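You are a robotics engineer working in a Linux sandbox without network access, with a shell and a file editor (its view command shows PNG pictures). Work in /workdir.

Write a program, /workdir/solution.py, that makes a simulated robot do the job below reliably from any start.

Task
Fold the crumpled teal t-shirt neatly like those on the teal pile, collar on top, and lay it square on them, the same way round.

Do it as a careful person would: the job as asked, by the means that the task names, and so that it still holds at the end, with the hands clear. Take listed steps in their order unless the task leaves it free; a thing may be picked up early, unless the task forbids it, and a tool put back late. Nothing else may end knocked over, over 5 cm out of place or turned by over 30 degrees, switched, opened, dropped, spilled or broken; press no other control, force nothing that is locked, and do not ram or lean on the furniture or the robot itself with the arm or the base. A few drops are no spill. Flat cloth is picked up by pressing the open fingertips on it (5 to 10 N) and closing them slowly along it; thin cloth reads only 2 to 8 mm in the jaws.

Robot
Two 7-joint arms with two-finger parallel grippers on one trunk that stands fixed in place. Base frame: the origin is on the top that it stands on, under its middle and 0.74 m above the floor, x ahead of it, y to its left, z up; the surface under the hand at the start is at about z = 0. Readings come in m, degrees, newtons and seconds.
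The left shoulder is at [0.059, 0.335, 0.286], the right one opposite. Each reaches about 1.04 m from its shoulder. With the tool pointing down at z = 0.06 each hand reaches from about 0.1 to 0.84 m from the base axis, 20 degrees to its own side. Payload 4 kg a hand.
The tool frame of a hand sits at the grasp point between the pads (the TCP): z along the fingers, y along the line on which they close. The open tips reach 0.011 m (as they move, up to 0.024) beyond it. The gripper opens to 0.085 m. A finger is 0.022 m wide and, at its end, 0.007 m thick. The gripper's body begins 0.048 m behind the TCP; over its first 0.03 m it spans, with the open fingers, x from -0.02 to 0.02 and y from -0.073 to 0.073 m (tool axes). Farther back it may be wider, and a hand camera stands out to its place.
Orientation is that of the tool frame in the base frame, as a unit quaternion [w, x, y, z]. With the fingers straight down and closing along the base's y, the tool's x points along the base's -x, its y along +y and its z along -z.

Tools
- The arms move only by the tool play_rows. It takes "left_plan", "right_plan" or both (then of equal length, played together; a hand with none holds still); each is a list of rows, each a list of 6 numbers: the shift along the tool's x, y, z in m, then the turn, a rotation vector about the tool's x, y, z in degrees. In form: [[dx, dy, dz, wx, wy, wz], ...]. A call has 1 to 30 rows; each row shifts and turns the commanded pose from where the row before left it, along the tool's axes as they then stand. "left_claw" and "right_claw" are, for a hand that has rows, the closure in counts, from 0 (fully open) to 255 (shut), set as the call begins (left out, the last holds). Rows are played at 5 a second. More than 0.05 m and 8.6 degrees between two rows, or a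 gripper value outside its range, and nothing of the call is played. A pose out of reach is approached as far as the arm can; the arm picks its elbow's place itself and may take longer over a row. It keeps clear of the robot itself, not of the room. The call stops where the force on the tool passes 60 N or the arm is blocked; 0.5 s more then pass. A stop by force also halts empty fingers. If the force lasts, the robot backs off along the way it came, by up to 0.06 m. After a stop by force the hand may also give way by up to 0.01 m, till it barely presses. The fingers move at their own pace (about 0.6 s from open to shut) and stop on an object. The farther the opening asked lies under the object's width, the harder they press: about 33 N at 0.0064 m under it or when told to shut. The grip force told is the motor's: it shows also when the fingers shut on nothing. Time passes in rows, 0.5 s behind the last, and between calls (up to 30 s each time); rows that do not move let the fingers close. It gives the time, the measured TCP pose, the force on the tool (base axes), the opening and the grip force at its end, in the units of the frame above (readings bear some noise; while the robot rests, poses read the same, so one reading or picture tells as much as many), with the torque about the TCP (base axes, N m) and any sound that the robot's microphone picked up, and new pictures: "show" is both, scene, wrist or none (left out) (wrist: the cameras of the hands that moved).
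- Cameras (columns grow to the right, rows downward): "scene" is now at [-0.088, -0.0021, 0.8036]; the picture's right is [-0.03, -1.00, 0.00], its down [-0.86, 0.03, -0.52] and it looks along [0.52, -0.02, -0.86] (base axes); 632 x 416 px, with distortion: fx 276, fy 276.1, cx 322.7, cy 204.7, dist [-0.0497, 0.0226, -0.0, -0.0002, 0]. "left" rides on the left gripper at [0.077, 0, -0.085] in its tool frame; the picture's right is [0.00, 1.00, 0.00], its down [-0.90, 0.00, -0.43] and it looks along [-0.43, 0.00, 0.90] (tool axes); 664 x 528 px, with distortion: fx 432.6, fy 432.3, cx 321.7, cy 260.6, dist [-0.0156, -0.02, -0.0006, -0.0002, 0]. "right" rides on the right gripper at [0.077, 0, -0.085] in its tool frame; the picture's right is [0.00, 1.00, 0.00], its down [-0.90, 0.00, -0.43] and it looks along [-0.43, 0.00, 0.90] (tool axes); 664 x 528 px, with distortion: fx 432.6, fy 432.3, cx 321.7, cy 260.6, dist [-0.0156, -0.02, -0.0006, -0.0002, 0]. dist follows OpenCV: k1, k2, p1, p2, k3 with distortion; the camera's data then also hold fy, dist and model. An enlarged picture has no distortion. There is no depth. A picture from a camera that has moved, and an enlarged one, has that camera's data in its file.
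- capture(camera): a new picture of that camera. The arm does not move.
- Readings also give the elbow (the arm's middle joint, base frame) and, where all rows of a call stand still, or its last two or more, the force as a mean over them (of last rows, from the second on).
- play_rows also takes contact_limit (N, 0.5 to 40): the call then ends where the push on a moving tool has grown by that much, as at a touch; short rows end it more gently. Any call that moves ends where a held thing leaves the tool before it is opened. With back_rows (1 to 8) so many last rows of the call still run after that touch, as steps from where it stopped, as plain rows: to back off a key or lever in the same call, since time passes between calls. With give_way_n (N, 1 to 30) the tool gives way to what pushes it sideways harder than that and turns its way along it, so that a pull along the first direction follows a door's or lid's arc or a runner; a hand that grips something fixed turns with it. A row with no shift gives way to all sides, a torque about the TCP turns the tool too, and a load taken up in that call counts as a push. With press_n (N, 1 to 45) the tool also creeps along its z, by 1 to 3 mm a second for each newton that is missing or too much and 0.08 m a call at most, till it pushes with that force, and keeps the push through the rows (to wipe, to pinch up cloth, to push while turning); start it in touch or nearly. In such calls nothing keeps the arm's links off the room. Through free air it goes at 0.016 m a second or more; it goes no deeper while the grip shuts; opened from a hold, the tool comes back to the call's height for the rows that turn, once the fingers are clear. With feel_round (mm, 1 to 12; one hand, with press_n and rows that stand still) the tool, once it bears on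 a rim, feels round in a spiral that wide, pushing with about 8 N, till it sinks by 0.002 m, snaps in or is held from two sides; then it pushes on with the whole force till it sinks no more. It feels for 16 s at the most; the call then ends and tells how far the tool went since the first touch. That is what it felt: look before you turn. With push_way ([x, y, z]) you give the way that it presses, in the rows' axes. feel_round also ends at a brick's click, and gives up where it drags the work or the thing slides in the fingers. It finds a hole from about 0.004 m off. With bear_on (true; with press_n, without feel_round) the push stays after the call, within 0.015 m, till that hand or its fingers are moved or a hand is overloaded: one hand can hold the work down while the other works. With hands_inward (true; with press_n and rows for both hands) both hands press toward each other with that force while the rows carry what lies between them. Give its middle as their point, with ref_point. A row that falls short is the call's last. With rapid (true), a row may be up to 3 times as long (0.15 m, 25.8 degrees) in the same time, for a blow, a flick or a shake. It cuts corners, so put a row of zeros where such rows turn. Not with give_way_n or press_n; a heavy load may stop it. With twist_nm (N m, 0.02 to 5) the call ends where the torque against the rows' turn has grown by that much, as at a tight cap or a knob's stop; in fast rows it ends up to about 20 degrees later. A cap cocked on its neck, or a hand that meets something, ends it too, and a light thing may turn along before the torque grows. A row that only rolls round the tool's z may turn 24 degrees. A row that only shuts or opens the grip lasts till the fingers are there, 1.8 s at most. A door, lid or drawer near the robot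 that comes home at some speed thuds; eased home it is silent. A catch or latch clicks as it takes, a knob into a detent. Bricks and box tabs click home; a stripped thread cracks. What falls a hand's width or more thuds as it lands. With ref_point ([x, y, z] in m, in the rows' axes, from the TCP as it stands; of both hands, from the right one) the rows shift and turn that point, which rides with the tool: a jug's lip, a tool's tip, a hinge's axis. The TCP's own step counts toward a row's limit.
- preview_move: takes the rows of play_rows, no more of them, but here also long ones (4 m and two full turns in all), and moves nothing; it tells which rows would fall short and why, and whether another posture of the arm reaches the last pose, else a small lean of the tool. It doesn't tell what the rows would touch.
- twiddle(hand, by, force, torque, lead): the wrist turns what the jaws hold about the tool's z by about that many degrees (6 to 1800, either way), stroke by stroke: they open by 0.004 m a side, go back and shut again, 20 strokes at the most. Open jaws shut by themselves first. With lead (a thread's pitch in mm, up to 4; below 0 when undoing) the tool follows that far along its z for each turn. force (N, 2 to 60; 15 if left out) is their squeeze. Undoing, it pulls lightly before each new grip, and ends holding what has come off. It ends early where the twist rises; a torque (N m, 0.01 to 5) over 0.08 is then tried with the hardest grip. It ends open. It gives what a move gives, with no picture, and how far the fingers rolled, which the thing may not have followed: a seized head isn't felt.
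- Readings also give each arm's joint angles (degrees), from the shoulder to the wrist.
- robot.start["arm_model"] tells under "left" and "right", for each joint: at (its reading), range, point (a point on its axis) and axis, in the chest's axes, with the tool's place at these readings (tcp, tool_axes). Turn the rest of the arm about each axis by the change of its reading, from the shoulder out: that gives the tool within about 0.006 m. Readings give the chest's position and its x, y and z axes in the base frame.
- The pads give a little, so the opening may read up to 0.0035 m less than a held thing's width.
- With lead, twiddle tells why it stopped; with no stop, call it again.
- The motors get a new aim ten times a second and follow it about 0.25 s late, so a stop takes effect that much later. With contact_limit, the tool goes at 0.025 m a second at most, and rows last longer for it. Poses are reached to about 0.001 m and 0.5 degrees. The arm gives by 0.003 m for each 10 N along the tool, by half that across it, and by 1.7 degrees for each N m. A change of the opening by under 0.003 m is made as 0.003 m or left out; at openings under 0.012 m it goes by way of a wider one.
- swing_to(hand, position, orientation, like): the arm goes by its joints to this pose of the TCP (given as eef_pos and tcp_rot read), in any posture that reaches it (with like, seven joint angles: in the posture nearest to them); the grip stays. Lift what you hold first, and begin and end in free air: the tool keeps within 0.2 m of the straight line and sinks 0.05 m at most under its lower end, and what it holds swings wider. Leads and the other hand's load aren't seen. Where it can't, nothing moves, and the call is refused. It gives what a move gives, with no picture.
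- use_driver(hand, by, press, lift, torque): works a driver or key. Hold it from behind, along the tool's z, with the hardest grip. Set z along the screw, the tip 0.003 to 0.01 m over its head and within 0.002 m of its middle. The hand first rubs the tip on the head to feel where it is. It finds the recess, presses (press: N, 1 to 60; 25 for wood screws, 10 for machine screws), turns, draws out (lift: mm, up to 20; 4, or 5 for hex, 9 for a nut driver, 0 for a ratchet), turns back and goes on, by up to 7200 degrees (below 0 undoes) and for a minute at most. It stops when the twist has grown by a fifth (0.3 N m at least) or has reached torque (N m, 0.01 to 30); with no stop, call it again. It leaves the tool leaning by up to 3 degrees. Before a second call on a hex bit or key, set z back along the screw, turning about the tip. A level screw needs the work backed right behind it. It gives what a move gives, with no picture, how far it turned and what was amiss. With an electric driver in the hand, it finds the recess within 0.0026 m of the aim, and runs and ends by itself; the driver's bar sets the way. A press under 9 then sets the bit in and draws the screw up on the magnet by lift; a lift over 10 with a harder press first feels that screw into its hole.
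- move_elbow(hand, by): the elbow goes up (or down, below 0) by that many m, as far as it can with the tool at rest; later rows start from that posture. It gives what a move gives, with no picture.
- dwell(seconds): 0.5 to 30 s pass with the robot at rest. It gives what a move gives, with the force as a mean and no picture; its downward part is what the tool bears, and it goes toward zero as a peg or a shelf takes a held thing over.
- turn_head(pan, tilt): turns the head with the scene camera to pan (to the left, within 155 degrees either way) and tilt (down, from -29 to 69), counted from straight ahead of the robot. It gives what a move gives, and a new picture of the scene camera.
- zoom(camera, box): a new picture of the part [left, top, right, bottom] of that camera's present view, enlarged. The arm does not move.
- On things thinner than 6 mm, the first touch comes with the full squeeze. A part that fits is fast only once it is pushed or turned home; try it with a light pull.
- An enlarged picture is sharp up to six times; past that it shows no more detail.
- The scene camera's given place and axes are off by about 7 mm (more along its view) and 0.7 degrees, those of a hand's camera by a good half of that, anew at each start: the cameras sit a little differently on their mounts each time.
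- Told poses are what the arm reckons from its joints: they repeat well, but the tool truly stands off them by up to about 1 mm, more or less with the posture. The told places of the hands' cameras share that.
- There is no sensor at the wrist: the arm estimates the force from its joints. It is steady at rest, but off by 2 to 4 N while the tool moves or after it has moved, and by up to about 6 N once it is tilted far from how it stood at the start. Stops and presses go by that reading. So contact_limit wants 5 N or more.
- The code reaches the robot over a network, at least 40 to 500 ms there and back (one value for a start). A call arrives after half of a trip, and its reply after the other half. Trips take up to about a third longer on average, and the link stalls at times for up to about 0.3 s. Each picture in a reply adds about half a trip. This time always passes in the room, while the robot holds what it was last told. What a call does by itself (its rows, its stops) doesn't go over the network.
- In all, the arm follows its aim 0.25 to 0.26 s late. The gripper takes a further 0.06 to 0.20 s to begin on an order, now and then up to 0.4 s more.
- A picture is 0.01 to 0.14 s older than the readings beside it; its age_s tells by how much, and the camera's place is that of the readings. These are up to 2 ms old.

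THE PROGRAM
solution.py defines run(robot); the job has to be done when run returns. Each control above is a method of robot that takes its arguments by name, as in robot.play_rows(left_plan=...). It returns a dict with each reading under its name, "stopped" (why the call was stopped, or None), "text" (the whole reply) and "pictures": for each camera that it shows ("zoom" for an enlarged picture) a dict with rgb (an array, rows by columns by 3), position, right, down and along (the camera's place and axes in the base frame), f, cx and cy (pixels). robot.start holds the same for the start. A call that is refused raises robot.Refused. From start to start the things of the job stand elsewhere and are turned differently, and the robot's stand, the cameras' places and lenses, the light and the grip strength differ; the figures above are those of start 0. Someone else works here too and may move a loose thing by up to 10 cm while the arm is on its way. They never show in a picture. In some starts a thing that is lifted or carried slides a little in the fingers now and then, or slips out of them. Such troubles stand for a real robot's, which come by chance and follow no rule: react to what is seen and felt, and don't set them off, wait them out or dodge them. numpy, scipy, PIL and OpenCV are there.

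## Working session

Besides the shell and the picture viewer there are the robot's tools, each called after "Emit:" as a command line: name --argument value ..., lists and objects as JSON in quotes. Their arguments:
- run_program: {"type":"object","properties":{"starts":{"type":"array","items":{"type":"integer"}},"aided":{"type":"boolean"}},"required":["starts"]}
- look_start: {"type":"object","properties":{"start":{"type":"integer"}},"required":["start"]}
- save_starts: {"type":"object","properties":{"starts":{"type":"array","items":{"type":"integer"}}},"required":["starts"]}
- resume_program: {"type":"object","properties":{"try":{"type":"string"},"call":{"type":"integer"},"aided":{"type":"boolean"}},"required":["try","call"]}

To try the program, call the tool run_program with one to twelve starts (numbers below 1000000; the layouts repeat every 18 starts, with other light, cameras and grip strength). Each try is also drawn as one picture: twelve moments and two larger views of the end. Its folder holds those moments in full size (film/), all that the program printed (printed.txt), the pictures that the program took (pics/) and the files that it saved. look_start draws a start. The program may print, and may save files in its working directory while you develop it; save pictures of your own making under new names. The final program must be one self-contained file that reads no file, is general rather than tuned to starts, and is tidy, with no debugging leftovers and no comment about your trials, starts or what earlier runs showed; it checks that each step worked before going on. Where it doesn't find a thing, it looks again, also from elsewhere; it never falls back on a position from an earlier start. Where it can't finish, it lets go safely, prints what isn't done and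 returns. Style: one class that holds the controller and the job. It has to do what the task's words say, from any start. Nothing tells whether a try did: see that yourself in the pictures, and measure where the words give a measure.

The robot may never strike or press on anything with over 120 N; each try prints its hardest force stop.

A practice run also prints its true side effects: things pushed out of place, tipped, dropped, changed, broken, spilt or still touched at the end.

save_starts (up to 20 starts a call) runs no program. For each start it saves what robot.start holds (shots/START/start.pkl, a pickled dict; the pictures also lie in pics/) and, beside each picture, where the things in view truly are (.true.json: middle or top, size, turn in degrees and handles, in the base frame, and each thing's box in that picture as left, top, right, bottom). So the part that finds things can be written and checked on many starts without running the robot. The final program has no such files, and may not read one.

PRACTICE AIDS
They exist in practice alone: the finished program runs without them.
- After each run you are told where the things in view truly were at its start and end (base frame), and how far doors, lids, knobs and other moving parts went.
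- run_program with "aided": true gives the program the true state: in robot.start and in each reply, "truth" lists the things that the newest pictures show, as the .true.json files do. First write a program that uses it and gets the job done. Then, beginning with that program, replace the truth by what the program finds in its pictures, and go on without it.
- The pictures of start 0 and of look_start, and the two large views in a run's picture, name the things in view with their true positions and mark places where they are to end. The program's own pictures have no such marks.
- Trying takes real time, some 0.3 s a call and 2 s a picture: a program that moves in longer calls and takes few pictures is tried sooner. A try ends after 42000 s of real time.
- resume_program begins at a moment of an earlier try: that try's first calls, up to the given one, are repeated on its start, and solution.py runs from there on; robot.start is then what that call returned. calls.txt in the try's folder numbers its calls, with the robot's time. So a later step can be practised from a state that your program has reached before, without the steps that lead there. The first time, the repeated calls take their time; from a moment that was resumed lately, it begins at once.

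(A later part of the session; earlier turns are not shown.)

```bash
cd /workdir/src; sed -n 330,620p p4_class.py
```

```text
            if not self.go(goals, FULL_OPENING):
                self.park()
                self.go(goals, FULL_OPENING)
            views += [(hand, self.capture(hand)) for hand in HANDS]
        self.park()
        views += [('scene', self.zoom_round([0.3, y], 0.3)) for y in (0.18, -0.18)]
        errors, agreeing = mount_errors(views[::-1])
        if agreeing < 20:
            print('The cameras could hardly be checked against each other.')
        self.mounts = errors
        return [remounted(picture, errors[name]) for name, picture in views]

    def survey(self):
        """Checks the cameras and finds the table, the free space round it and the pile."""
        self.mounts = {name: np.zeros(6) for name in self.mounts}
        self.aim_head(0)
        views = self.calibrate()
        overviews = self.overviews(-30, 30, 0)
        image = mosaic(overviews)
        cloth = morph(np.any([np.zeros(SHAPE, bool), *cloth_patches(image, 0.002)], 0), cv2.MORPH_DILATE, 0.012)
        self.seen = largest_part(wood_mask(image) | cloth)
        self.table = depth_in(filled(cell_points(np.argwhere(self.seen)[::20])))
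        unwalled = cell_points(np.argwhere(largest_part(self.seen | floor_mask(image, self.seen)))[::20])
        own = [ring(place[hand][:2], 0.17) for place in (SHOULDER, PARK) for hand in HANDS]
        self.space.walls = depth_in(filled(np.vstack([unwalled, *own])))
        self.find_pile([*overviews[::-1], *views])

    def find_pile(self, pictures):
        """Looks for the pile in these and further pictures, and plans the work beside it."""
        tried = []
        for picture in itertools.chain(pictures, self.other_views()):
            for shape in sorted(self.shapes_in(picture, 0.03, 0.002), key=lambda shape: -shape.printed):
                if shape.printed > 0.0002 and all(distance(shape.centre, point) > 0.15 for point in tried):
                    tried.append(shape.centre)
                    if self.measure_pile(shape.centre):
                        self.park()
                        self.plan_places()
                        return
        raise RuntimeError('the pile is nowhere in sight')

    def measure_pile(self, guess):
        """Measures the pile near this point from above; False if what lies there is none."""
        top, rays = self.pile.top if self.pile else 0.04, []
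        aside = 0.0 if self.pile else 0.07 * unit(self.pose['left'][:2] + self.pose['right'][:2] - 2 * guess)
        for _ in range(4):
            point = guess if rays else guess + aside
            picture = self.look_down(point)
            shapes = [shape for shape in self.shapes_in(picture, top - 0.008) if distance(shape.centre, guess) < 0.17]
            shape = max(shapes, key=lambda shape: shape.printed, default=None)
            if shape is None or shape.printed < 0.0003:
                return False
            rays.append((picture['position'], at_height(shape.marks.mean(0), shape.z)))
            guess = box_round(shape.edge)[0]
            if distance(point, guess) < 0.03 and shape.whole:
                break
        if not self.pile and distance(rays[0][0], rays[-1][0]) > 0.04:
            top = np.clip(crossing([rays[0], rays[-1]])[2], 0.015, 0.12)
            shape = min(self.shapes_in(picture, top - 0.008), key=lambda shape: distance(shape.centre, guess))
        centre, length, width, angle = box_round(shape.edge)
        if shape.area < 0.86 * length * width or not 0.15 < length < 0.3:
            return False
        mark = shape.marks.mean(0)
        angle += 180 * ((mark - centre) @ heading(angle) > 0)
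        corners = spot(np.array([[1, 1], [1, -1], [-1, -1], [-1, 1]]) * [length / 2, width / 2], centre, angle)
        self.pile = SimpleNamespace(centre=centre, length=length, width=width, angle=angle, top=top, mark=mark,
                                    origin=centre - length / 2 * heading(angle), corners=corners, printed=shape.printed)
        self.space.pile, self.space.top = -depth_in(filled(corners)), top + 0.004
        return True

    def plan_places(self):
        """Works out where on the free table each way of laying the shirt leaves the next steps within reach."""
        free = self.seen & ~morph(filled(self.pile.corners), cv2.MORPH_DILATE, 0.01)
        for x, y, radius in ((0.06, 0.33, 0.06), (0.06, -0.33, 0.06), (0.0, 0.0, 0.05), (0.04, 0.0, 0.04)):
            free &= ~filled(ring([x, y], radius))
        self.room = depth_in(free)
        hanging = np.array([[[0, y, z, 0, 0, 0] for z in (0.1, 0.4)] for y in (0.2, -0.2)])
        self.hub = self.ranked_places(mirrored([-0.13, 0.1], [0.13, 0.1], [0, 0.22]), [hanging], [0])[0].origin
        self.expected = self.hub
        line = self.ranked_places(mirrored([0, 0.03], [0.25, 0.1], [0.44, 0.13], [0.48, 0.04]),
                                  [lay_tracks(LINE_DEPTH, 0), *(touches((0, 0), (0.43, y)) for y in (0.08, -0.08))])
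        spread = self.ranked_places(mirrored([-0.06, 0], [-0.02, 0.24], [0.14, 0.18], [0.3, 0.16], [0.3, 0]),
                                    [lay_tracks(SPREAD_DEPTH, 0.21, -0.21), touches(*mirrored([0.28, 0.15])),
                                     touches(*mirrored([-0.03, 0.23]))])
        for place in spread:
            place.cost *= 3
        self.places = {'line': line, 'spread': spread, 'flat': self.flat_places()}

    def flat_places(self):
        """For each angle, places where the shirt can be laid flat, folded and piled; or else the likeliest one."""
        sides, strict = {side: [(-0.02, 0.162), (0.315, 0.24)] for side in (1, -1)}, LEAST_MARGINS[:1]
        moves = [lay_tracks(HEM_DEPTH, 0.145, -0.145), self.hem_tracks([-0.03, -0.03], 0.2)]
        moves += [self.side_tracks(points, side, [self.width / 2] * 2) for side, points in sides.items()]
        moves += [tracks[:, :1] for tracks in moves[1:]]
        footprint = mirrored([-0.015, 0.16], [-0.015, 0.05], [0.12, 0.16], [0.23, 0.2], [0.3, 0.235], [0.38, 0.14],
                             [0.41, 0.05])
        ranked, places = self.ranked_places(footprint, moves, count=6), []
        for angle in list(dict.fromkeys(place.angle for place in ranked))[:16]:
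            near, found = [place for place in ranked if place.angle == angle], []
            for place in near:
                if len(found) < 2 and self.can_lay_flat(place):
                    folding = self.folding_cost(place.origin, angle, (-0.025, 0.415), sides, strict)
                    if folding < UNREACHABLE:
                        place.cost += folding
                        found.append(place)
            if not found:
                hem = spot(mirrored([-0.02, 0.16]), near[0].origin, angle)
                near[0].cost += UNREACHABLE * (1 if self.approach(self.hem_lifts(None, hem), LIFTING, strict) else 3)
            places += found or near[:1]
        return places

    def can_lay_flat(self, place):
        """Whether the arms can lay the shirt at this place when it hangs by its hem, with either side to the robot."""
        points = side_by_side(self.hub, 0.27)
        hanging = {hand: np.r_[points[hand], HEM_DEPTH + 0.05, 90, 0, 0] for hand in HANDS}
        ways = [lay_way(hanging, 'flat', place, side) for side in (1, -1)]
        choices = [({hand: np.vstack([hanging[hand], way.tracks[hand]]) for hand in HANDS}, 0) for way in ways]
        return bool(self.approach(choices, [CARRYING] + LAYING, LEAST_MARGINS[:1], 4))

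    def folding_cost(self, origin, angle, ends, sides, leasts=LEAST_MARGINS):
        """How hard it is to fold and pile a flat shirt that lies here, with these ends and these grips on its sides."""
        hem, top = ends
        line = top - self.pile.length
        folds = [self.hem_tracks([hem, hem], line)]
        folds += [self.side_tracks(points, side, [self.width / 2] * 2) for side, points in sides.items()]
        tasks = [(fold_choices(tracks, origin, angle), FOLDING) for tracks in folds]
        tasks.append((self.pile_choices(spot([line, 0], origin, angle), angle, self.pile.length, [0, 0]), PILING))
        cost = 0.0
        for choices, give in tasks:
            plan = self.approach(choices, give, leasts)
            if not plan:
                return UNREACHABLE
            cost += plan.cost
        return min(cost, UNREACHABLE - 1)

    def ranked_places(self, footprint, moves, angles=range(-180, 180, 15), count=1):
        """The best few origins at each angle for a footprint that must lie free and for moves, the easiest first."""
        origins, places = grid(np.arange(0, 0.66, 0.0125), np.arange(-0.66, 0.66, 0.0125)), []
        footprint = np.vstack([footprint, (footprint + footprint.mean(0)) / 2, footprint.mean(0)])
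        for angle in angles:
            room = sample(self.room, spot(footprint, origins[:, None], angle))
            crowding = (np.maximum(1 - room / 0.03, 0) ** 2).sum(1)
            keep = np.argsort(crowding)[:800]
            cost = crowding[keep] + (distance(spot(footprint.mean(0), origins[keep], angle), [0.33, 0]) / 0.3) ** 2
            for tracks in moves:
                poses = placed(tracks, 0, angle)[:, None] + np.c_[origins[keep], np.zeros((len(keep), 4))][:, None]
                cost += np.min([sum(awkwardness(hand, track, self.space).mean(-1) for hand, track in way.items())
                                for way in either_way(poses)], 0)
            picked = []
            for k in np.argsort(cost)[:(cost < cost.min() + 6).sum()]:
                if len(picked) < count and all(distance(origins[keep[k]], place.origin) > 0.024 for place in picked):
                    picked.append(SimpleNamespace(origin=origins[keep[k]], angle=angle, cost=cost[k]))
            places += picked
        return sorted(places, key=lambda place: place.cost)

    # ------------------------------------------------------------ spreading the shirt

    def spread(self, shirt):
        """Takes the shirt by the best hold that it offers: its hem, a cuff, or else any tip."""
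        hems, slanted = ([hem for hem in found if clear_of_print(shirt, hem)]
                         for found in (hems_of(shirt.edge), slanted_hems_of(shirt.edge)))
        cuffs = cuffs_of(shirt.edge)
        promising = self.lays < MOST_LAYS and self.setbacks < 2 and shirt.area > 0.055
        self.lays += 1
        if promising and hems and shirt.area > 0.07:
            self.spread_by_hem(shirt, hems[0])
        elif promising and cuffs:
            self.spread_by_cuff(shirt, *cuffs[0])
        elif promising and slanted and self.lays < 3:
            self.spread_by_hem(shirt, slanted[0])
        else:
            self.lays, self.roughness = 0, np.inf
            self.draw_out(shirt)

    def over_table(self, shirt, point):
        """The point, or the nearest one of the shirt that has the table under it."""
        if shirt is None or sample(self.table, point) > 0.006:
            return point
        firm = cell_points(np.argwhere(morph(shirt.mask, cv2.MORPH_ERODE, 0.008) & (self.table > 0.008)))
        return firm[distance(firm, point).argmin()]

    def draw_out(self, shirt):
        """Takes the cloth by a tip, draws it out in a line and spreads it between that tip and the far one."""
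        tips = tips_of(shirt)[:3]
        choices, places = [], []
        for (rank, tip), (hand, other) in itertools.product(enumerate(tips), (HANDS, HANDS[::-1])):
            start = np.r_[self.over_table(shirt, tip.point + 0.018 * tip.inward), 0, bearing(tip.inward), 0, 0]
            lays = [placed(lay_track(LINE_DEPTH, 0), place.origin, place.angle) for place in self.places['line']]
            costs = [place.cost + awkwardness(hand, lay, self.space).mean()
                     + awkwardness(other, lay[1] * [1, 1, 0, 1, 1, 1], self.space)
                     + 8 * max(0, SIDE[hand] * heading(place.angle)[1] + 0.5)
                     for place, lay in zip(self.places['line'], lays)]
            rank = (rank - max(self.draws - 1, 0)) % len(tips)
            for k in np.argsort(costs)[:2]:
                lays[k][:, 3], lays[k][-1, 2] = start[3], 0.025
                rise = [start + share * (lays[k][0] - start) + [0, 0, 0.06, 0, 0, 0] for share in (0.2, 0.6)]
                choices.append(({hand: np.vstack([start, rise, lays[k]])}, costs[k] + 30 * rank))
                places.append(self.places['line'][k])
        self.draws += 1
        plan = self.approach(choices, [GRABBING] + [DANGLING] * 8)
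        self.pinch(plan, 0.045, shirt)
        (hand, track), = plan.tracks.items()
        self.carry({hand: track[1:]})
        self.expected = spot([0.22, 0], places[plan.choice].origin, places[plan.choice].angle)
        self.take_far_tip(hand, HANDS[hand == 'left'])
        lifts = self.lifts(self.pose, SPREAD_DEPTH)
        self.carry(self.first_clear(lifts, [CARRYING] * 5, 'the hands cannot lift the cloth', least=-0.012).tracks)
        self.stretch()
        self.lay('spread')

    def take_far_tip(self, hand, other):
        """Gives the other hand a thin tip at the far end of the cloth that trails from the one."""
        refused = []
        for last in (False, False, True):
            line = self.find_shirt()
            farthest = distance(line.edge, self.pose[hand][:2]).max()
            tips, choices = [], []
            for tip in corners(line.edge, 0.02, 35):
                short = farthest - distance(tip.point, self.pose[hand][:2])
                if short < 0.08:
                    tried = sum(distance(tip.point, point) < 0.04 for point in refused)
                    point = self.over_table(line, tip.point + 0.013 * tip.inward)
                    grip = np.r_[point, 0, bearing(tip.inward) + 90, 0, 0]
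                    choices.append(({other: grip[None]}, short / 0.02 - tip.turn / 8 + 20 * tried))
                    tips.append(tip.point)
            if not tips:
                raise RuntimeError('the cloth shows no far tip')
            plan = self.approach(choices, [GRABBING])
            self.pinch(plan, 0.034, line)
            if last or self.reply[f'{other}_opening'] < 0.0055:
                return
            refused.append(tips[plan.choice])
            self.set_jaws([other], 0.034)
            self.holding.discard(other)
            self.move({other: [self.pose[other] + [0, 0, 0.1, 0, 0, 0]]})
            self.park()

    def spread_by_cuff(self, shirt, cuff, sleeve):
        """Spreads the shirt between an open cuff and the end that lies farthest from it, which lays the hem bare."""
        far = shirt.edge[distance(shirt.edge, cuff).argmax()]
        near = shirt.edge[distance(shirt.edge, far) < 0.035]
        inward = unit(near.mean(0) - far + 0.01 * unit(shirt.centre - far))
        grips = [(cuff + 0.014 * sleeve, bearing(sleeve)), (far + 0.018 * inward, bearing(inward))]
        plan = self.approach(self.lift_choices(shirt, grips, SPREAD_DEPTH), [GRABBING] + [CARRYING] * 5, tries=12)
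        self.pinch(plan, 0.038, shirt)
        self.carry({hand: track[1:] for hand, track in plan.tracks.items()})
        self.stretch()
        self.lay('spread')

    def hem_lifts(self, shirt, hem):
        """Choices of tracks that take these corners of the hem and hold the shirt up by them."""
        across = unit(hem[1] - hem[0])
        grips = [(corner + HEM_PINCH[1] * left_of(across) + 0.014 * sign * across, bearing(across) + 90)
                 for corner, sign in zip(hem, (1, -1))]
        return self.lift_choices(shirt, grips, HEM_DEPTH)

    def spread_by_hem(self, shirt, hem):
        """Holds the shirt up by these corners of its hem and lays it out flat on its front."""
        lifts, whole = self.hem_lifts(shirt, hem), []
        for lift, cost in lifts[:2]:
            side = np.sign((lift['right'][0, :2] - lift['left'][0, :2]) @ (hem[1] - hem[0]))
            hanging = {hand: track[-1] for hand, track in lift.items()}
            for way in self.lay_ways(hanging, 'flat', -side if shirt.printed > 0.0002 else side)[:14]:
                whole.append(({hand: np.vstack([lift[hand], way.tracks[hand]]) for hand in HANDS}, cost + way.cost))
        plan = self.approach(whole, LIFTING + LAYING, tries=32) or self.approach(lifts, LIFTING, tries=12)
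        self.pinch(plan, HEM_PINCH[0], shirt)
        self.carry({hand: track[1:len(LIFTING)] for hand, track in plan.tracks.items()})
        self.place = self.lay('flat')
        self.collar_angle, self.folding = self.place.angle, False
        self.flat_lays += 1

    def lifts(self, start, depth):
        """Choices of tracks from these poses to where the hands hold cloth up, side by side over the free table."""
        line, high = start['left'][:2] - start['right'][:2], depth + 0.05
        span, heights = min(np.linalg.norm(line), 0.4), [0.1, 0.2, high / 2 + 0.13, high, high]
        return [(swing_tracks(start, side_by_side(self.hub + [ahead, 0], span), heights),
                 40 * ahead + (wrapped(bearing(line) - 90) / 90) ** 2) for ahead in (0, 0.04, 0.08)]

    def lift_choices(self, shirt, grips, depth):
        """The lifts from two (point, closing angle) grips, by either hand, with the grips as their first poses."""
        starts = either_way([np.r_[self.over_table(shirt, point), 0, closing + 90, 0, 0] for point, closing in grips])
        return [({hand: np.vstack([start[hand], tracks[hand]]) for hand in HANDS}, cost)
                for lifts in zip(*(self.lifts(start, depth) for start in starts))
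                for start, (tracks, cost) in zip(starts, lifts)]

    def stretch(self):
        """Moves the hands apart till the cloth between them is taut."""
        slack = 0.5 - distance(self.pose['left'][:2], self.pose['right'][:2])
        apart = {hand: [self.pose[hand] + [0, SIDE[hand] * slack / 2, 0, 0, 0, 0]] for hand in HANDS}
        self.move(apart, 0.01, contact_limit=5)
        self.check_hold()
```

```bash
cd /workdir/src; sed -n 620,871p p4_class.py
```

```text
    def front_faces_robot(self):
        """Whether the scene camera sees the print on the cloth that hangs between the hands."""
        middle = (self.pose['left'][:3] + self.pose['right'][:3]) / 2
        chest = [middle + [0, y, z] for y, z in itertools.product((-0.14, 0.14), (0.04 - middle[2], -0.03))]
        picture = self.zoom(chest)
        image, decoy = picture['rgb'].copy(), project(picture, at_height(ring(self.pile.mark, 0.05), self.pile.top))
        cv2.fillConvexPoly(image, cv2.convexHull(decoy.astype(np.int32)), (0, 0, 0))
        return shows_print(image)

    def lay_ways(self, hanging, kind, front_down):
        """Ways to lay cloth from these poses at a place of this kind, the likeliest first.

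        front_down is the side of a place (1 left, -1 right) that the left hand is on when the front comes to lie below.
        """
        ways = []
        for place, side in itertools.product(self.places[kind], (1, -1)):
            ways.append(lay_way(hanging, kind, place, side))
            ways[-1].cost = place.cost + (100 if kind == 'flat' else 12) * (side != front_down)
        return sorted(ways, key=lambda way: way.cost + (way.turn / 65) ** 4)

    def lay(self, kind):
        """Lays the hanging cloth, front down if it can be done, at a place of this kind, and returns the place."""
        ways = self.lay_ways(self.pose, kind, 1 if self.front_faces_robot() else -1)[:44]
        plan = self.first_clear([(way.tracks, way.cost) for way in ways], LAYING, 'there is no place to lay the cloth')
        self.expected = ways[plan.choice].middle
        self.set_down(plan.tracks, 0.035)
        return ways[plan.choice].place

    # ------------------------------------------------------------ folding

    def roughness_of(self, frame):
        """Below 1 where a spread shirt shows its full length and width, its collar and both its shoulders."""
        neck, misfit = neck_in(frame)
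        drop = frame.length - profile(frame, (1, 0), neck + np.array([-1, 1]) * self.width / 2).min()
        return max((SHIRT_LENGTH - frame.length) / 0.022, (SHIRT_WIDTH - frame.width) / 0.013,
                   misfit / 0.0055, drop / 0.04, abs(neck) / 0.015)

    def fold_on(self, frame):
        """Takes the next step in folding the shirt; False if it lies as no step of the folding should leave it."""
        long, flanks = frame.length > 0.375, [flank(frame, side)[1] for side in (1, -1)]
        if frame.shape.printed > 0.0002:
            return False
        if not self.folding or (long and frame.width > 0.28):
            return self.begin_folding(frame)
        if long and frame.width > self.pile.width + 0.035:
            along, out = flank(frame, 1)
            folded = np.array([np.median(out[abs(along - at) < 0.05]) for at in (0.09, 0.32)])
            self.fold_side(frame, -1, self.width - [0, 2 * TAPER] - folded)
            return True
        if max(out.max() - np.median(out) for out in flanks) > STICKING_OUT:
            return False
        if abs(sum(np.median(out) for out in flanks) - self.width) > SIZE_TOLERANCE:
            return False
        if long:
            self.fold_hem(frame)
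        elif abs(frame.length - self.length) < SIZE_TOLERANCE:
            self.put_on_pile(frame)
        else:
            return False
        return True

    def begin_folding(self, frame):
        """Folds the first side of a flat shirt; False if it has to be laid anew."""
        before, self.roughness = self.roughness, self.roughness_of(frame)
        if self.roughness > min(1 + 0.06 * self.flat_lays, 1.6):
            if self.roughness > np.clip(0.9 * before, 1.7, 3.2):
                self.lays = MOST_LAYS
            return False
        sides = {side: side_grips(frame, side) for side in (1, -1)}
        if self.folding_cost(frame.origin, frame.angle, (0, frame.length), sides) == UNREACHABLE:
            self.place.cost += 20
            return False
        self.folding = True
        self.fold_side(frame, 1, neck_in(frame)[0] + self.width / 2 - [0, TAPER])
        return True

    def fold(self, frame, tracks, opening, layers):
        plan = self.approach(fold_choices(tracks, frame.origin, frame.angle), FOLDING)
        self.pinch(plan, opening, frame.shape, layers)
        self.set_down({hand: track[1:] for hand, track in plan.tracks.items()}, 0.022, 0.03)

    def side_tracks(self, points, side, lines):
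        """Tracks, in the shirt's frame, that fold a side's (along, out) points at the hem and the sleeve in.

        lines tells how far out the fold is to run at each.
        """
        def track(point, line, inset, lean):
            along, out = point
            end = 2 * line - out + inset + 0.85 * SIDE_PINCH[0] - 0.003
            return fold_track((along, side * (out - inset)), (along, side * end), 90, lean, 0.7, 0.009)

        hem, sleeve = track(points[0], lines[0], SIDE_PINCH[1], 0), track(points[1], lines[1], 0.013, 30)
        return np.array([wiped(hem, 0.006), withdrawn(sleeve)])

    def fold_side(self, frame, side, lines):
        """Folds a side in by its hem and its sleeve."""
        self.fold(frame, self.side_tracks(side_grips(frame, side), side, lines), SIDE_PINCH[0], 2)

    def hem_tracks(self, ends, line):
        """Tracks, in the shirt's frame, that fold the hem, which ends here on the left and right, up over a line."""
        opening, inset = STRIP_PINCH
        tracks = [fold_track((end + inset, across), (2 * line - end - inset - 0.85 * opening + 0.006, across),
                             0, 0, 0.75, 0.018) for end, across in zip(ends, self.grips)]
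        return np.array([wiped(track, 0.002) for track in tracks])

    def fold_hem(self, frame):
        """Folds the hem up to the shoulders."""
        tracks = self.hem_tracks(near_end(frame, self.grips), frame.length - self.length - 0.01)
        self.fold(frame, tracks, STRIP_PINCH[0], 4)

    # ------------------------------------------------------------ piling

    def pile_choices(self, origin, angle, length, ends):
        """Choices of tracks that hang the folded shirt from its fold and draw it over the pile, collar up.

        ends tells how far along its frame the fold lies at the left and the right grip.
        """
        pile, inset, low = self.pile, PACKET_PINCH[1], 0.016
        depth = length - inset - 0.015
        high, end = depth + pile.top + 0.06, (pile.length + length) / 2 - depth - 0.004
        choices, turns = [], (-20, 20) if abs(wrapped(angle - pile.angle)) < 20 else (0,)
        for side, turn, bulge, beyond in itertools.product((1, -1), turns, (0, 0.12, 0.2), (0.035, 0.012)):
            if side * heading(pile.angle)[0] > 0.5:
                continue
            start = end + depth + beyond
            down = [(start, high, 0), (start, depth + pile.top, 4), (start - 0.06, depth + pile.top - 0.025, 6),
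                    (end + depth / 2 - 0.02, depth / 2 + pile.top + 0.015, 14), (end + 0.02, pile.top + 0.045, 20),
                    (end, pile.top + low, 20), (end - 0.04, pile.top + low, 20), (end - 0.045, pile.top + 0.11, 8)]
            lift, put = {}, {}
            for hand, out, fold in zip(HANDS[::side], self.grips, ends):
                track = [[along, -out, z, 0, lean, 0] for along, z, lean in down]
                put[hand] = reaching_across(hand, placed(track, pile.origin, pile.angle))
                across = put[hand][-3, 4:] @ left_of(heading(pile.angle))
                # A hand that leans far across drags its side of the shirt on, so it stops short.
                put[hand][:, :2] += 0.0006 * max(abs(across) - 28, 0) * heading(pile.angle)
                inward = np.clip(across / 2, -20, 20)
                up = [(fold + inset, 0), (0.045, 0.06), (0.12, 0.16), (0.16, high)]
                lift[hand] = placed([[along, out, z, 90, 0, -inward] for along, z in up], origin, angle)
            poses = [{hand: part[hand][k] for hand in HANDS} for part, k in ((lift, -1), (put, 0))]
            tracks = swing_tracks(*poses, [high] * 5, turn)
            for hand, swing in tracks.items():
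                swing[:, 0] += bulge * np.array([0, 0.7, 1, 0.9, 0])
                put[hand][:, 3] = swing[-1, 3]
                tracks[hand] = np.vstack([lift[hand], reaching_across(hand, swing[1:-1]), put[hand]])
            choices.append((tracks, 5 * bulge + 150 * (0.035 - beyond)))
        return choices

    def put_on_pile(self, packet):
        if not self.measure_pile(self.pile.centre):
            self.park()
            self.find_pile([self.capture('scene')])
        self.park()
        ends = near_end(packet, self.grips) + 0.004 * self.setbacks
        plan = self.approach(self.pile_choices(packet.origin, packet.angle, packet.length, ends), PILING, tries=24)
        self.pinch(plan, PACKET_PINCH[0], packet.shape, 8)
        if self.setbacks < 2 and min(self.reply[f'{hand}_opening'] for hand in HANDS) < 0.005:
            raise RuntimeError('a hand holds only the outer layers')
        self.collar_angle, self.on_pile = None, True
        self.carry({hand: track[1:4] for hand, track in plan.tracks.items()}, 0.035)
        self.carry({hand: track[4:8] for hand, track in plan.tracks.items()}, 0.03)
        self.set_down({hand: track[8:] for hand, track in plan.tracks.items()}, 0.022, 0.025)

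    def lies_square(self, top):
        """Whether what lies on the pile keeps to its edges and shows collar and print in their places."""
        pile = self.pile
        edge, size = spot(top.edge - pile.origin, 0, -pile.angle), np.array([pile.length, pile.width])
        frame = SimpleNamespace(edge=edge, length=edge[:, 0].max())
        beyond = (abs(edge - [pile.length / 2, 0]) - size / 2).max()
        sticking_out = max(flank(frame, side)[1].max() - np.median(flank(frame, side)[1]) for side in (1, -1))
        if beyond > 0.022 or (np.ptp(edge, axis=0) - size).max() > 0.028 or sticking_out > 0.015:
            return False
        if abs(collar_in(top.image, pile.origin, pile.angle, pile.length)) > 0.026:
            return False
        along, across = spot(top.marks.mean(0) - pile.mark, 0, -pile.angle) if top.printed > 0.0005 else (1, 1)
        return -0.015 < along < 0.04 and abs(across) < 0.028

    def check_pile(self):
        """The closing words if the job ends here; a shirt that lies askew is taken off again while there is time."""
        pile = self.pile
        picture = self.look_down(pile.centre)
        self.park()
        shapes = self.shapes_in(picture, pile.top + 0.014)
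        shapes = [shape for shape in shapes if distance(shape.centre, pile.centre) < 0.2]
        beside = self.shapes_in(self.zoom_round(self.hub, 0.7), 0.004, 0.015, beside_pile=True)
        if beside or not shapes:
            self.on_pile = False
            return None
        top = min(shapes, key=lambda shape: distance(shape.centre, pile.centre))
        if self.lies_square(top):
            return 'The shirt lies folded on the pile.'
        if self.reply['t'] > LAST_RESTART:
            return 'Not done: the shirt is on the pile, but does not lie square on it.'
        self.take_off_pile(top)
        return None

    def take_off_pile(self, top):
        """Lifts the shirt straight up by its middle and sets it down on the free table."""
        lift = np.array([[*top.centre, z, self.pile.angle, 0, 0] for z in (self.pile.top + 0.008, 0.2, 0.4)])
        choices = [({hand: lift + [0, 0, 0, turn, 0, 0]}, 0) for hand, turn in itertools.product(HANDS, (0, 90))]
        plan = self.approach(choices, [GRABBING] + [DANGLING] * 2)
        self.pinch(plan, 0.05, None, 8, self.pile.top + 0.004)
        self.carry({hand: track[1:] for hand, track in plan.tracks.items()})
        self.on_pile, self.flat_lays = False, 0
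        self.let_go()

    # ------------------------------------------------------------ the job

    def advance(self):
        """Looks how things lie and takes the step that is due; returns the closing words once the job has ended."""
        if self.places is None:
            self.survey()
        if self.on_pile:
            return self.check_pile()
        if self.pile_has_moved():
            self.find_pile([self.capture('scene')])
        shirt = self.find_shirt()
        if self.collar_angle is not None and self.setbacks >= 3:
            self.place.cost += 20
        elif self.collar_angle is not None:
            frame = squared_up(shirt, self.collar_angle)
            if abs(frame.width - self.width) < 0.035:
                frame = self.seen_from_above(frame)
            self.collar_angle = frame.angle
            if self.fold_on(frame):
                return None
        self.collar_angle = None
        if self.reply['t'] > TIME_LIMIT:
            return 'Not done: the shirt is not folded and not on the pile.'
        self.spread(shirt)
        return None

    def work(self):
        troubles = (RuntimeError, ValueError, IndexError, self.robot.Refused)
        for _ in range(STEP_LIMIT):
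            try:
                if words := self.advance():
                    print(words)
                    return
                self.setbacks = 0
            except troubles as trouble:
                print(f'Starting this step again: {trouble}')
                self.setbacks += 1
                with contextlib.suppress(*troubles):
                    self.let_go()
            if self.setbacks > 8:
                break
        print('Not done: the shirt was not seen to lie folded on the pile.')


def run(robot):
    ShirtFolder(robot).work()
```

```bash
cd /workdir/src; cat p2_shape.py; cat ../dev/t_sq.py; cat ../dev/vis.py
```

```text
# ---------------------------------------------------------------- cloth in a top view

def print_mask(image):
    """The red of the print on a shirt's front."""
    red, _, bright = hues(image)
    return (red > 0.72) & (image[..., 0] > 110) & (bright > 15)


def shows_print(image):
    """Whether a picture of hanging cloth shows the print, which glare may pale, in the midst of teal."""
    red, yellow, bright = hues(image)
    teal = (red < -0.1) & (yellow > -0.17) & (yellow < 0.3) & (bright > 12)
    inside = ndimage.binary_fill_holes(ndimage.binary_closing(teal, iterations=3))
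    return (inside & (red > 0.45) & (red - yellow > 0.35)).sum() > 0.001 * teal.size


def cloth_patches(image, least=0.008):
    """Masks of the teal things in a top view that cover at least that area, the largest first."""
    red, yellow, bright = hues(image)
    teal = morph((red < -0.14) & (yellow > -0.17) & (yellow < 0.3) & (bright > 12), cv2.MORPH_OPEN, 0.0015)
    cloth = teal | (morph(print_mask(image), cv2.MORPH_DILATE, 0.004) & morph(teal, cv2.MORPH_CLOSE, 0.025))
    labels, count = ndimage.label(morph(cloth, cv2.MORPH_CLOSE, 0.003))
    areas = np.bincount(labels.ravel(), minlength=count + 1)[1:] * CELL ** 2
    return [ndimage.binary_fill_holes(labels == k + 1) for k in np.argsort(-areas) if areas[k] > least]


def outline(mask):
    """The edge of a mask as evenly spaced points, counterclockwise."""
    contour = max(cv2.findContours(mask.astype(np.uint8), cv2.RETR_EXTERNAL, cv2.CHAIN_APPROX_NONE)[0], key=len)
    points = ndimage.gaussian_filter1d(cell_points(contour[:, 0, ::-1]), 1.5, axis=0, mode='wrap')
    if (left_of(points) * np.roll(points, -1, 0)).sum() < 0:
        points = points[::-1]
    closed = np.vstack([points, points[:1]])
    along = np.r_[0, np.cumsum(distance(closed[1:], closed[:-1]))]
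    even = np.arange(0, along[-1], EDGE_STEP)
    return np.stack([np.interp(even, along, closed[:, k]) for k in (0, 1)], 1)


def shape_of(mask, image):
    cells = np.argwhere(mask)
    marks = cell_points(np.argwhere(print_mask(image) & mask))
    return SimpleNamespace(mask=mask, image=image, edge=outline(mask), centre=cell_points(cells.mean(0)),
                           area=len(cells) * CELL ** 2, marks=marks, printed=len(marks) * CELL ** 2)


def corners(edge, scale=0.03, least=42.0):
    """The outward corners of an outline, in order: index, point, turn and the way into the cloth."""
    span = int(scale / EDGE_STEP)
    behind, ahead = unit(edge - np.roll(edge, span, 0)), unit(np.roll(edge, -span, 0) - edge)
    turn = wrapped(bearing(ahead) - bearing(behind))
    peaks = (turn >= ndimage.maximum_filter1d(turn, 2 * span - 1, mode='wrap')) & (turn > least)
    return [SimpleNamespace(index=k, point=edge[k], turn=turn[k], inward=unit(ahead[k] - behind[k]))
            for k in np.flatnonzero(peaks)]


def hems_of(edge):
    """The pairs of corners of an outline that may be those of the hem, the likeliest first."""
    hems, run = [], int(0.09 / EDGE_STEP)
    for first, second in itertools.permutations(corners(edge), 2):
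        width = distance(first.point, second.point)
        steps = (second.index - first.index) % len(edge)
        if steps * EDGE_STEP > 1.25 * width:
            continue
        inward = left_of(unit(second.point - first.point))
        sag = abs((edge[(first.index + np.arange(steps)) % len(edge)] - first.point) @ inward).max()
        sides = edge[np.array([first.index - run, second.index + run]) % len(edge)] - [first.point, second.point]
        skew = abs(wrapped(bearing(sides) - bearing(inward))).max()
        flaws = np.array([sag / 0.032, skew / 35, abs(width - HEM_WIDTH) / 0.042])
        if flaws.max() < 1 and flaws.sum() < 2.2 and np.linalg.norm(sides, axis=1).min() > 0.076:
            hems.append((flaws.sum(), np.array([first.point, second.point])))
    return [points for _, points in sorted(hems, key=lambda hem: hem[0])]


def straight_run(edge, index, way):
    """How far, and in what direction, an outline goes on straight from an index, forward (1) or back (-1)."""
    points = edge[(index + way * np.arange(3, 100)) % len(edge)]
    steps = points - points[0]
    count = next((n for n in range(8, len(steps)) if abs(steps[:n] @ left_of(unit(steps[n]))).max() > 0.005), -1)
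    return distance(points[count], edge[index]), unit(steps[count - 4])


def cuffs_of(edge):
    """The middles of the cuffs that an outline may show, each with the way into its sleeve; the likeliest first."""
    cuffs = []
    for corner in corners(edge, least=60):
        runs = [straight_run(edge, corner.index, way) for way in (1, -1)]
        (width, across), (length, inward) = sorted(runs, key=lambda run: run[0])
        flaws = np.array([abs(width - CUFF_WIDTH) / 0.025, abs(across @ inward) / 0.2, (0.16 - length) / 0.075])
        if flaws.max() < 1:
            cuffs.append((np.maximum(flaws, 0).sum(), corner.point + width / 2 * across, inward))
    return [cuff[1:] for cuff in sorted(cuffs, key=lambda cuff: cuff[0])]


def slanted_hems_of(edge):
    """The corners that may be the hem's where the shirt lies doubled over its diagonal: the apex and the nearer end."""
    first = edge[distance(edge, edge.mean(0)).argmax()]
    ends = np.array([first, edge[distance(edge, first).argmax()]])
    across = left_of(unit(ends[1] - ends[0]))
    apex = max([first] + [corner.point for corner in corners(edge)], key=lambda point: abs((point - first) @ across))
    pair = np.array([apex, ends[distance(ends, apex).argmin()]])
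    if abs((apex - first) @ across) < 0.12 or not 0.22 < distance(*pair) < 0.34:
        return []
    return [pair if left_of(pair[1] - pair[0]) @ (edge.mean(0) - apex) > 0 else pair[::-1]]


def clear_of_print(shape, hem):
    """Whether the print, if it shows, lies as far from the line through these corners as it should from the hem."""
    return shape.printed < 0.0001 or abs((shape.marks.mean(0) - hem[0]) @ left_of(unit(hem[1] - hem[0]))) > 0.13


def tips_of(shape):
    """The corners of a shape, first those that end the largest lobes and lie farthest out."""
    bulk = morph(morph(shape.mask, cv2.MORPH_OPEN, 0.06), cv2.MORPH_DILATE, 0.003)
    lobes = ndimage.label(shape.mask & ~bulk)[0]
    sizes = CELL * np.sqrt(np.r_[0, np.bincount(lobes.ravel())[1:]])
    return sorted(corners(shape.edge, least=25), reverse=True, key=lambda tip: (
        distance(tip.point, shape.centre) + 3 * sizes[sample(lobes, tip.point + 0.003 * tip.inward)]))


def squared_up(shape, angle):
    """A frame for a shape whose long sides run at roughly this angle.

    Its origin is the middle of the near end (the hem or the fold); edge is the outline in that frame.
    """
    ways = bearing(np.roll(shape.edge, -10, 0) - np.roll(shape.edge, 10, 0))
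    for spread in (30, 12, 8):
        off = wrapped(2 * (ways - angle)) / 2
        sides = [off[(abs(off) < spread) & (np.sign(heading(ways) @ heading(angle)) == sign)] for sign in (1, -1)]
        angle += np.mean([np.median(side) for side in sides if len(side) > 10] or [0])
    axes = np.array([heading(angle), left_of(heading(angle))])
    edge = shape.edge @ axes.T
    near = np.percentile(edge[:, 0], 8)
    band = edge[(edge[:, 0] > near + 0.04) & (edge[:, 0] < near + 0.14), 1]
    sides = [np.median(band[sign * (band - band.mean()) > 0]) for sign in (1, -1)]
    middle, width = np.mean(sides), sides[0] - sides[1]
    near = np.median(edge[(abs(edge[:, 1] - middle) < 0.4 * width) & (edge[:, 0] < near + 0.06), 0])
    edge = edge - [near, middle]
    return SimpleNamespace(origin=np.array([near, middle]) @ axes, angle=angle, edge=edge, width=width,
                           length=edge[:, 0].max(), shape=shape)


def profile(frame, way, offsets):
    """How far a frame's outline reaches in a way along one of its axes, at these offsets along the other."""
    near = abs(frame.edge @ np.abs(way)[::-1] - np.asarray(offsets)[..., None]) < EDGE_STEP
    return np.where(near, frame.edge @ way, -1).max(-1)


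def flank(frame, side):
    """Points along the left (1) or right (-1) side of a frame's outline: how far along and how far out."""
    along = np.arange(0.004, frame.length - 0.03, EDGE_STEP)
    return along, profile(frame, (0, side), along)


def side_grips(frame, side):
    """Where to take a side of a flat shirt, at its hem and at its sleeve: how far along and how far out."""
    along, out = flank(frame, side)
    hem = along[(out > frame.width / 2 - 0.012).argmax()] + 0.011
    out = ndimage.uniform_filter1d(out, 9)
    sleeve = along[np.where(along > 0.2, out + 0.15 * along, -1).argmax()]
    return [(at, np.interp(at, along, out)) for at in (hem, sleeve)]


def near_end(frame, offsets):
    """How far along a frame its near end lies at these offsets to the left."""
    return -np.median(profile(frame, (-1, 0), np.add.outer(offsets, [-0.006, 0, 0.006])), -1)


def neck_in(frame):
    """How far the neck lies to the left in a frame, and by how much the outline there departs from a collar's."""
    across, offsets = np.arange(-0.14, 0.14, EDGE_STEP), np.linspace(-0.064, 0.064, 65)
    collar = np.where(abs(offsets) < 0.05, -0.018 * (1 - (offsets / 0.05) ** 2), -0.4 * (abs(offsets) - 0.05))
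    windows = np.lib.stride_tricks.sliding_window_view(profile(frame, (1, 0), across), len(offsets))
    misfit = (windows - collar).std(1)
    return across[misfit.argmin() + len(offsets) // 2], misfit.min()


def collar_in(image, origin, angle, length):
    """How far to the left in a frame the dark seam of a collar lies that faces up near the frame's far end."""
    shade = cv2.GaussianBlur(np.log(image[..., 1:].sum(-1, dtype=np.float32) + 4), (0, 0), 0.7)
    lines = np.minimum(cv2.morphologyEx(shade, cv2.MORPH_BLACKHAT, disc(0.004)), 0.08)
    lines = np.sqrt(cv2.GaussianBlur(lines, (0, 0), 1.5))
    share = np.linspace(-1, 1, 41)
    seam = np.c_[0.046 * abs(share) ** 2.2, 0.058 * share]
    places = grid(length + np.arange(-0.11, -0.03, CELL), np.arange(-0.05, 0.05, CELL))
    on, beside = (sample(lines, spot(places[:, None] + arc, origin, angle)) for arc in (seam, 1.15 * seam - [0.012, 0]))
    return places[(on - beside).mean(1).argmax(), 1]


def box_round(edge):
    """The centre, length, width and lengthwise angle of the smallest rectangle round an outline."""
    points = cv2.boxPoints(cv2.minAreaRect(edge.astype(np.float32))).astype(float)
    short, long = sorted([points[1] - points[0], points[2] - points[1]], key=np.linalg.norm)
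    return points.mean(0), np.linalg.norm(long), np.linalg.norm(short), bearing(long)


def crossing(rays):
    """The point that lies closest to these (origin, point) rays."""
    across = [np.eye(3) - np.outer(unit(point - origin), unit(point - origin)) for origin, point in rays]
    offsets = [projection @ origin for projection, (origin, _) in zip(across, rays)]
    return np.linalg.lstsq(np.vstack(across), np.concatenate(offsets), rcond=None)[0]


def ring(centre, radius):
    return centre + radius * heading(np.arange(0, 360, 15))


def filled(points):
    """A mask of the convex area round these points."""
    mask = np.zeros(SHAPE, np.uint8)
    cv2.fillConvexPoly(mask, cv2.convexHull(point_cells(points)[:, ::-1].astype(np.int32)), 1)
    return mask > 0

import sys,re,glob,pickle
from vis import *
exec(open('/workdir/src/p4_class.py').read())
run=sys.argv[1]; ims=[]; names=[]
for d in sorted(glob.glob(f'/workdir/runs/{run}_start*')):
    st=d.split('start')[-1]
    M=pickle.load(open(d+'/mounts.pkl','rb')); n={'left':0,'right':0}; step=''; pile=None
    F={h:sorted(glob.glob(d+f'/pics/*_{h}.png'),key=lambda f:int(f.split('/')[-1].split('_')[0])) for h in n}
    for h in n: F[h]=[f for f in F[h] if not f.split('/')[-1].startswith('000')]
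    for ln in open(d+'/log.txt'):
        if ln.startswith('== '): step=ln[3:].strip()
        if ln.startswith('   pile {'): pile=eval(ln[8:ln.index('}')+1])
        m=re.match(r"\d+ capture {'camera': '(left|right)'",ln)
        if m:
            n[m[1]]+=1
            if step in('check_pile',):
                p=remounted(load(F[m[1]][n[m[1]]-1]),M[m[1]]); z=pile['top']+0.014; im=top_view(p,z)
                P=min(cloth_patches(im),key=lambda q:distance(cell_points(np.argwhere(q).mean(0)),pile['centre'])); S=shape_of(P,im)
                pl=SimpleNamespace(**{k:np.array(v) for k,v in pile.items()})
                ok=ShirtFolder.lies_square(SimpleNamespace(pile=pl),S)
                edge,size=spot(S.edge-pl.origin,0,-pl.angle),np.array([pl.length,pl.width]); fr=SimpleNamespace(edge=edge,length=edge[:,0].max())
                print(st,ok,'beyond',(abs(edge-[pl.length/2,0])-size/2).max().round(3),'size',(np.ptp(edge,axis=0)-size).round(3),'stick',[round(flank(fr,q)[1].max()-np.median(flank(fr,q)[1]),3) for q in(1,-1)],'mark',spot(S.marks.mean(0)-pl.mark,0,-pl.angle).round(3),'printed',round(S.printed/pl.printed,2))
                ims.append(cv2.resize(crop(im,np.array(pile['centre']),.16),(400,400),interpolation=cv2.INTER_CUBIC)); names.append(f'{st} {ok}')
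sheet(ims,4,names)
import sys,glob,time,os
for f in ('p0_head','p1_vision','p2_shape','p3_arm'): exec(open(f'/workdir/src/{f}.py').read())
from cam import load
np.set_printoptions(precision=3,suppress=True,linewidth=200)
def px(p): c=point_cells(p); return (int(c[1]),int(c[0]))
def crop(im,c,r=0.33):
    i,j=point_cells(c); n=int(r/CELL); im=np.pad(im,((n,n),(n,n),(0,0)))
    return np.ascontiguousarray(im[i:i+2*n,j:j+2*n][::-1,::-1])
def sheet(ims,cols,names=None,w=None,out='/workdir/pics/m.png'):
    if w: ims=[cv2.resize(i,(w,int(w*i.shape[0]/i.shape[1])),interpolation=cv2.INTER_AREA) for i in ims]
    for i,n in zip(ims,names or []):
        for k,l in enumerate(n.split('\n')): cv2.putText(i,l,(3,13+14*k),cv2.FONT_HERSHEY_SIMPLEX,0.42,(255,255,255),1,cv2.LINE_AA)
    ims=ims+[np.zeros_like(ims[0])]*(-len(ims)%cols)
    cv2.imwrite(out,np.vstack([np.hstack(ims[k:k+cols]) for k in range(0,len(ims),cols)])[...,::-1])
```

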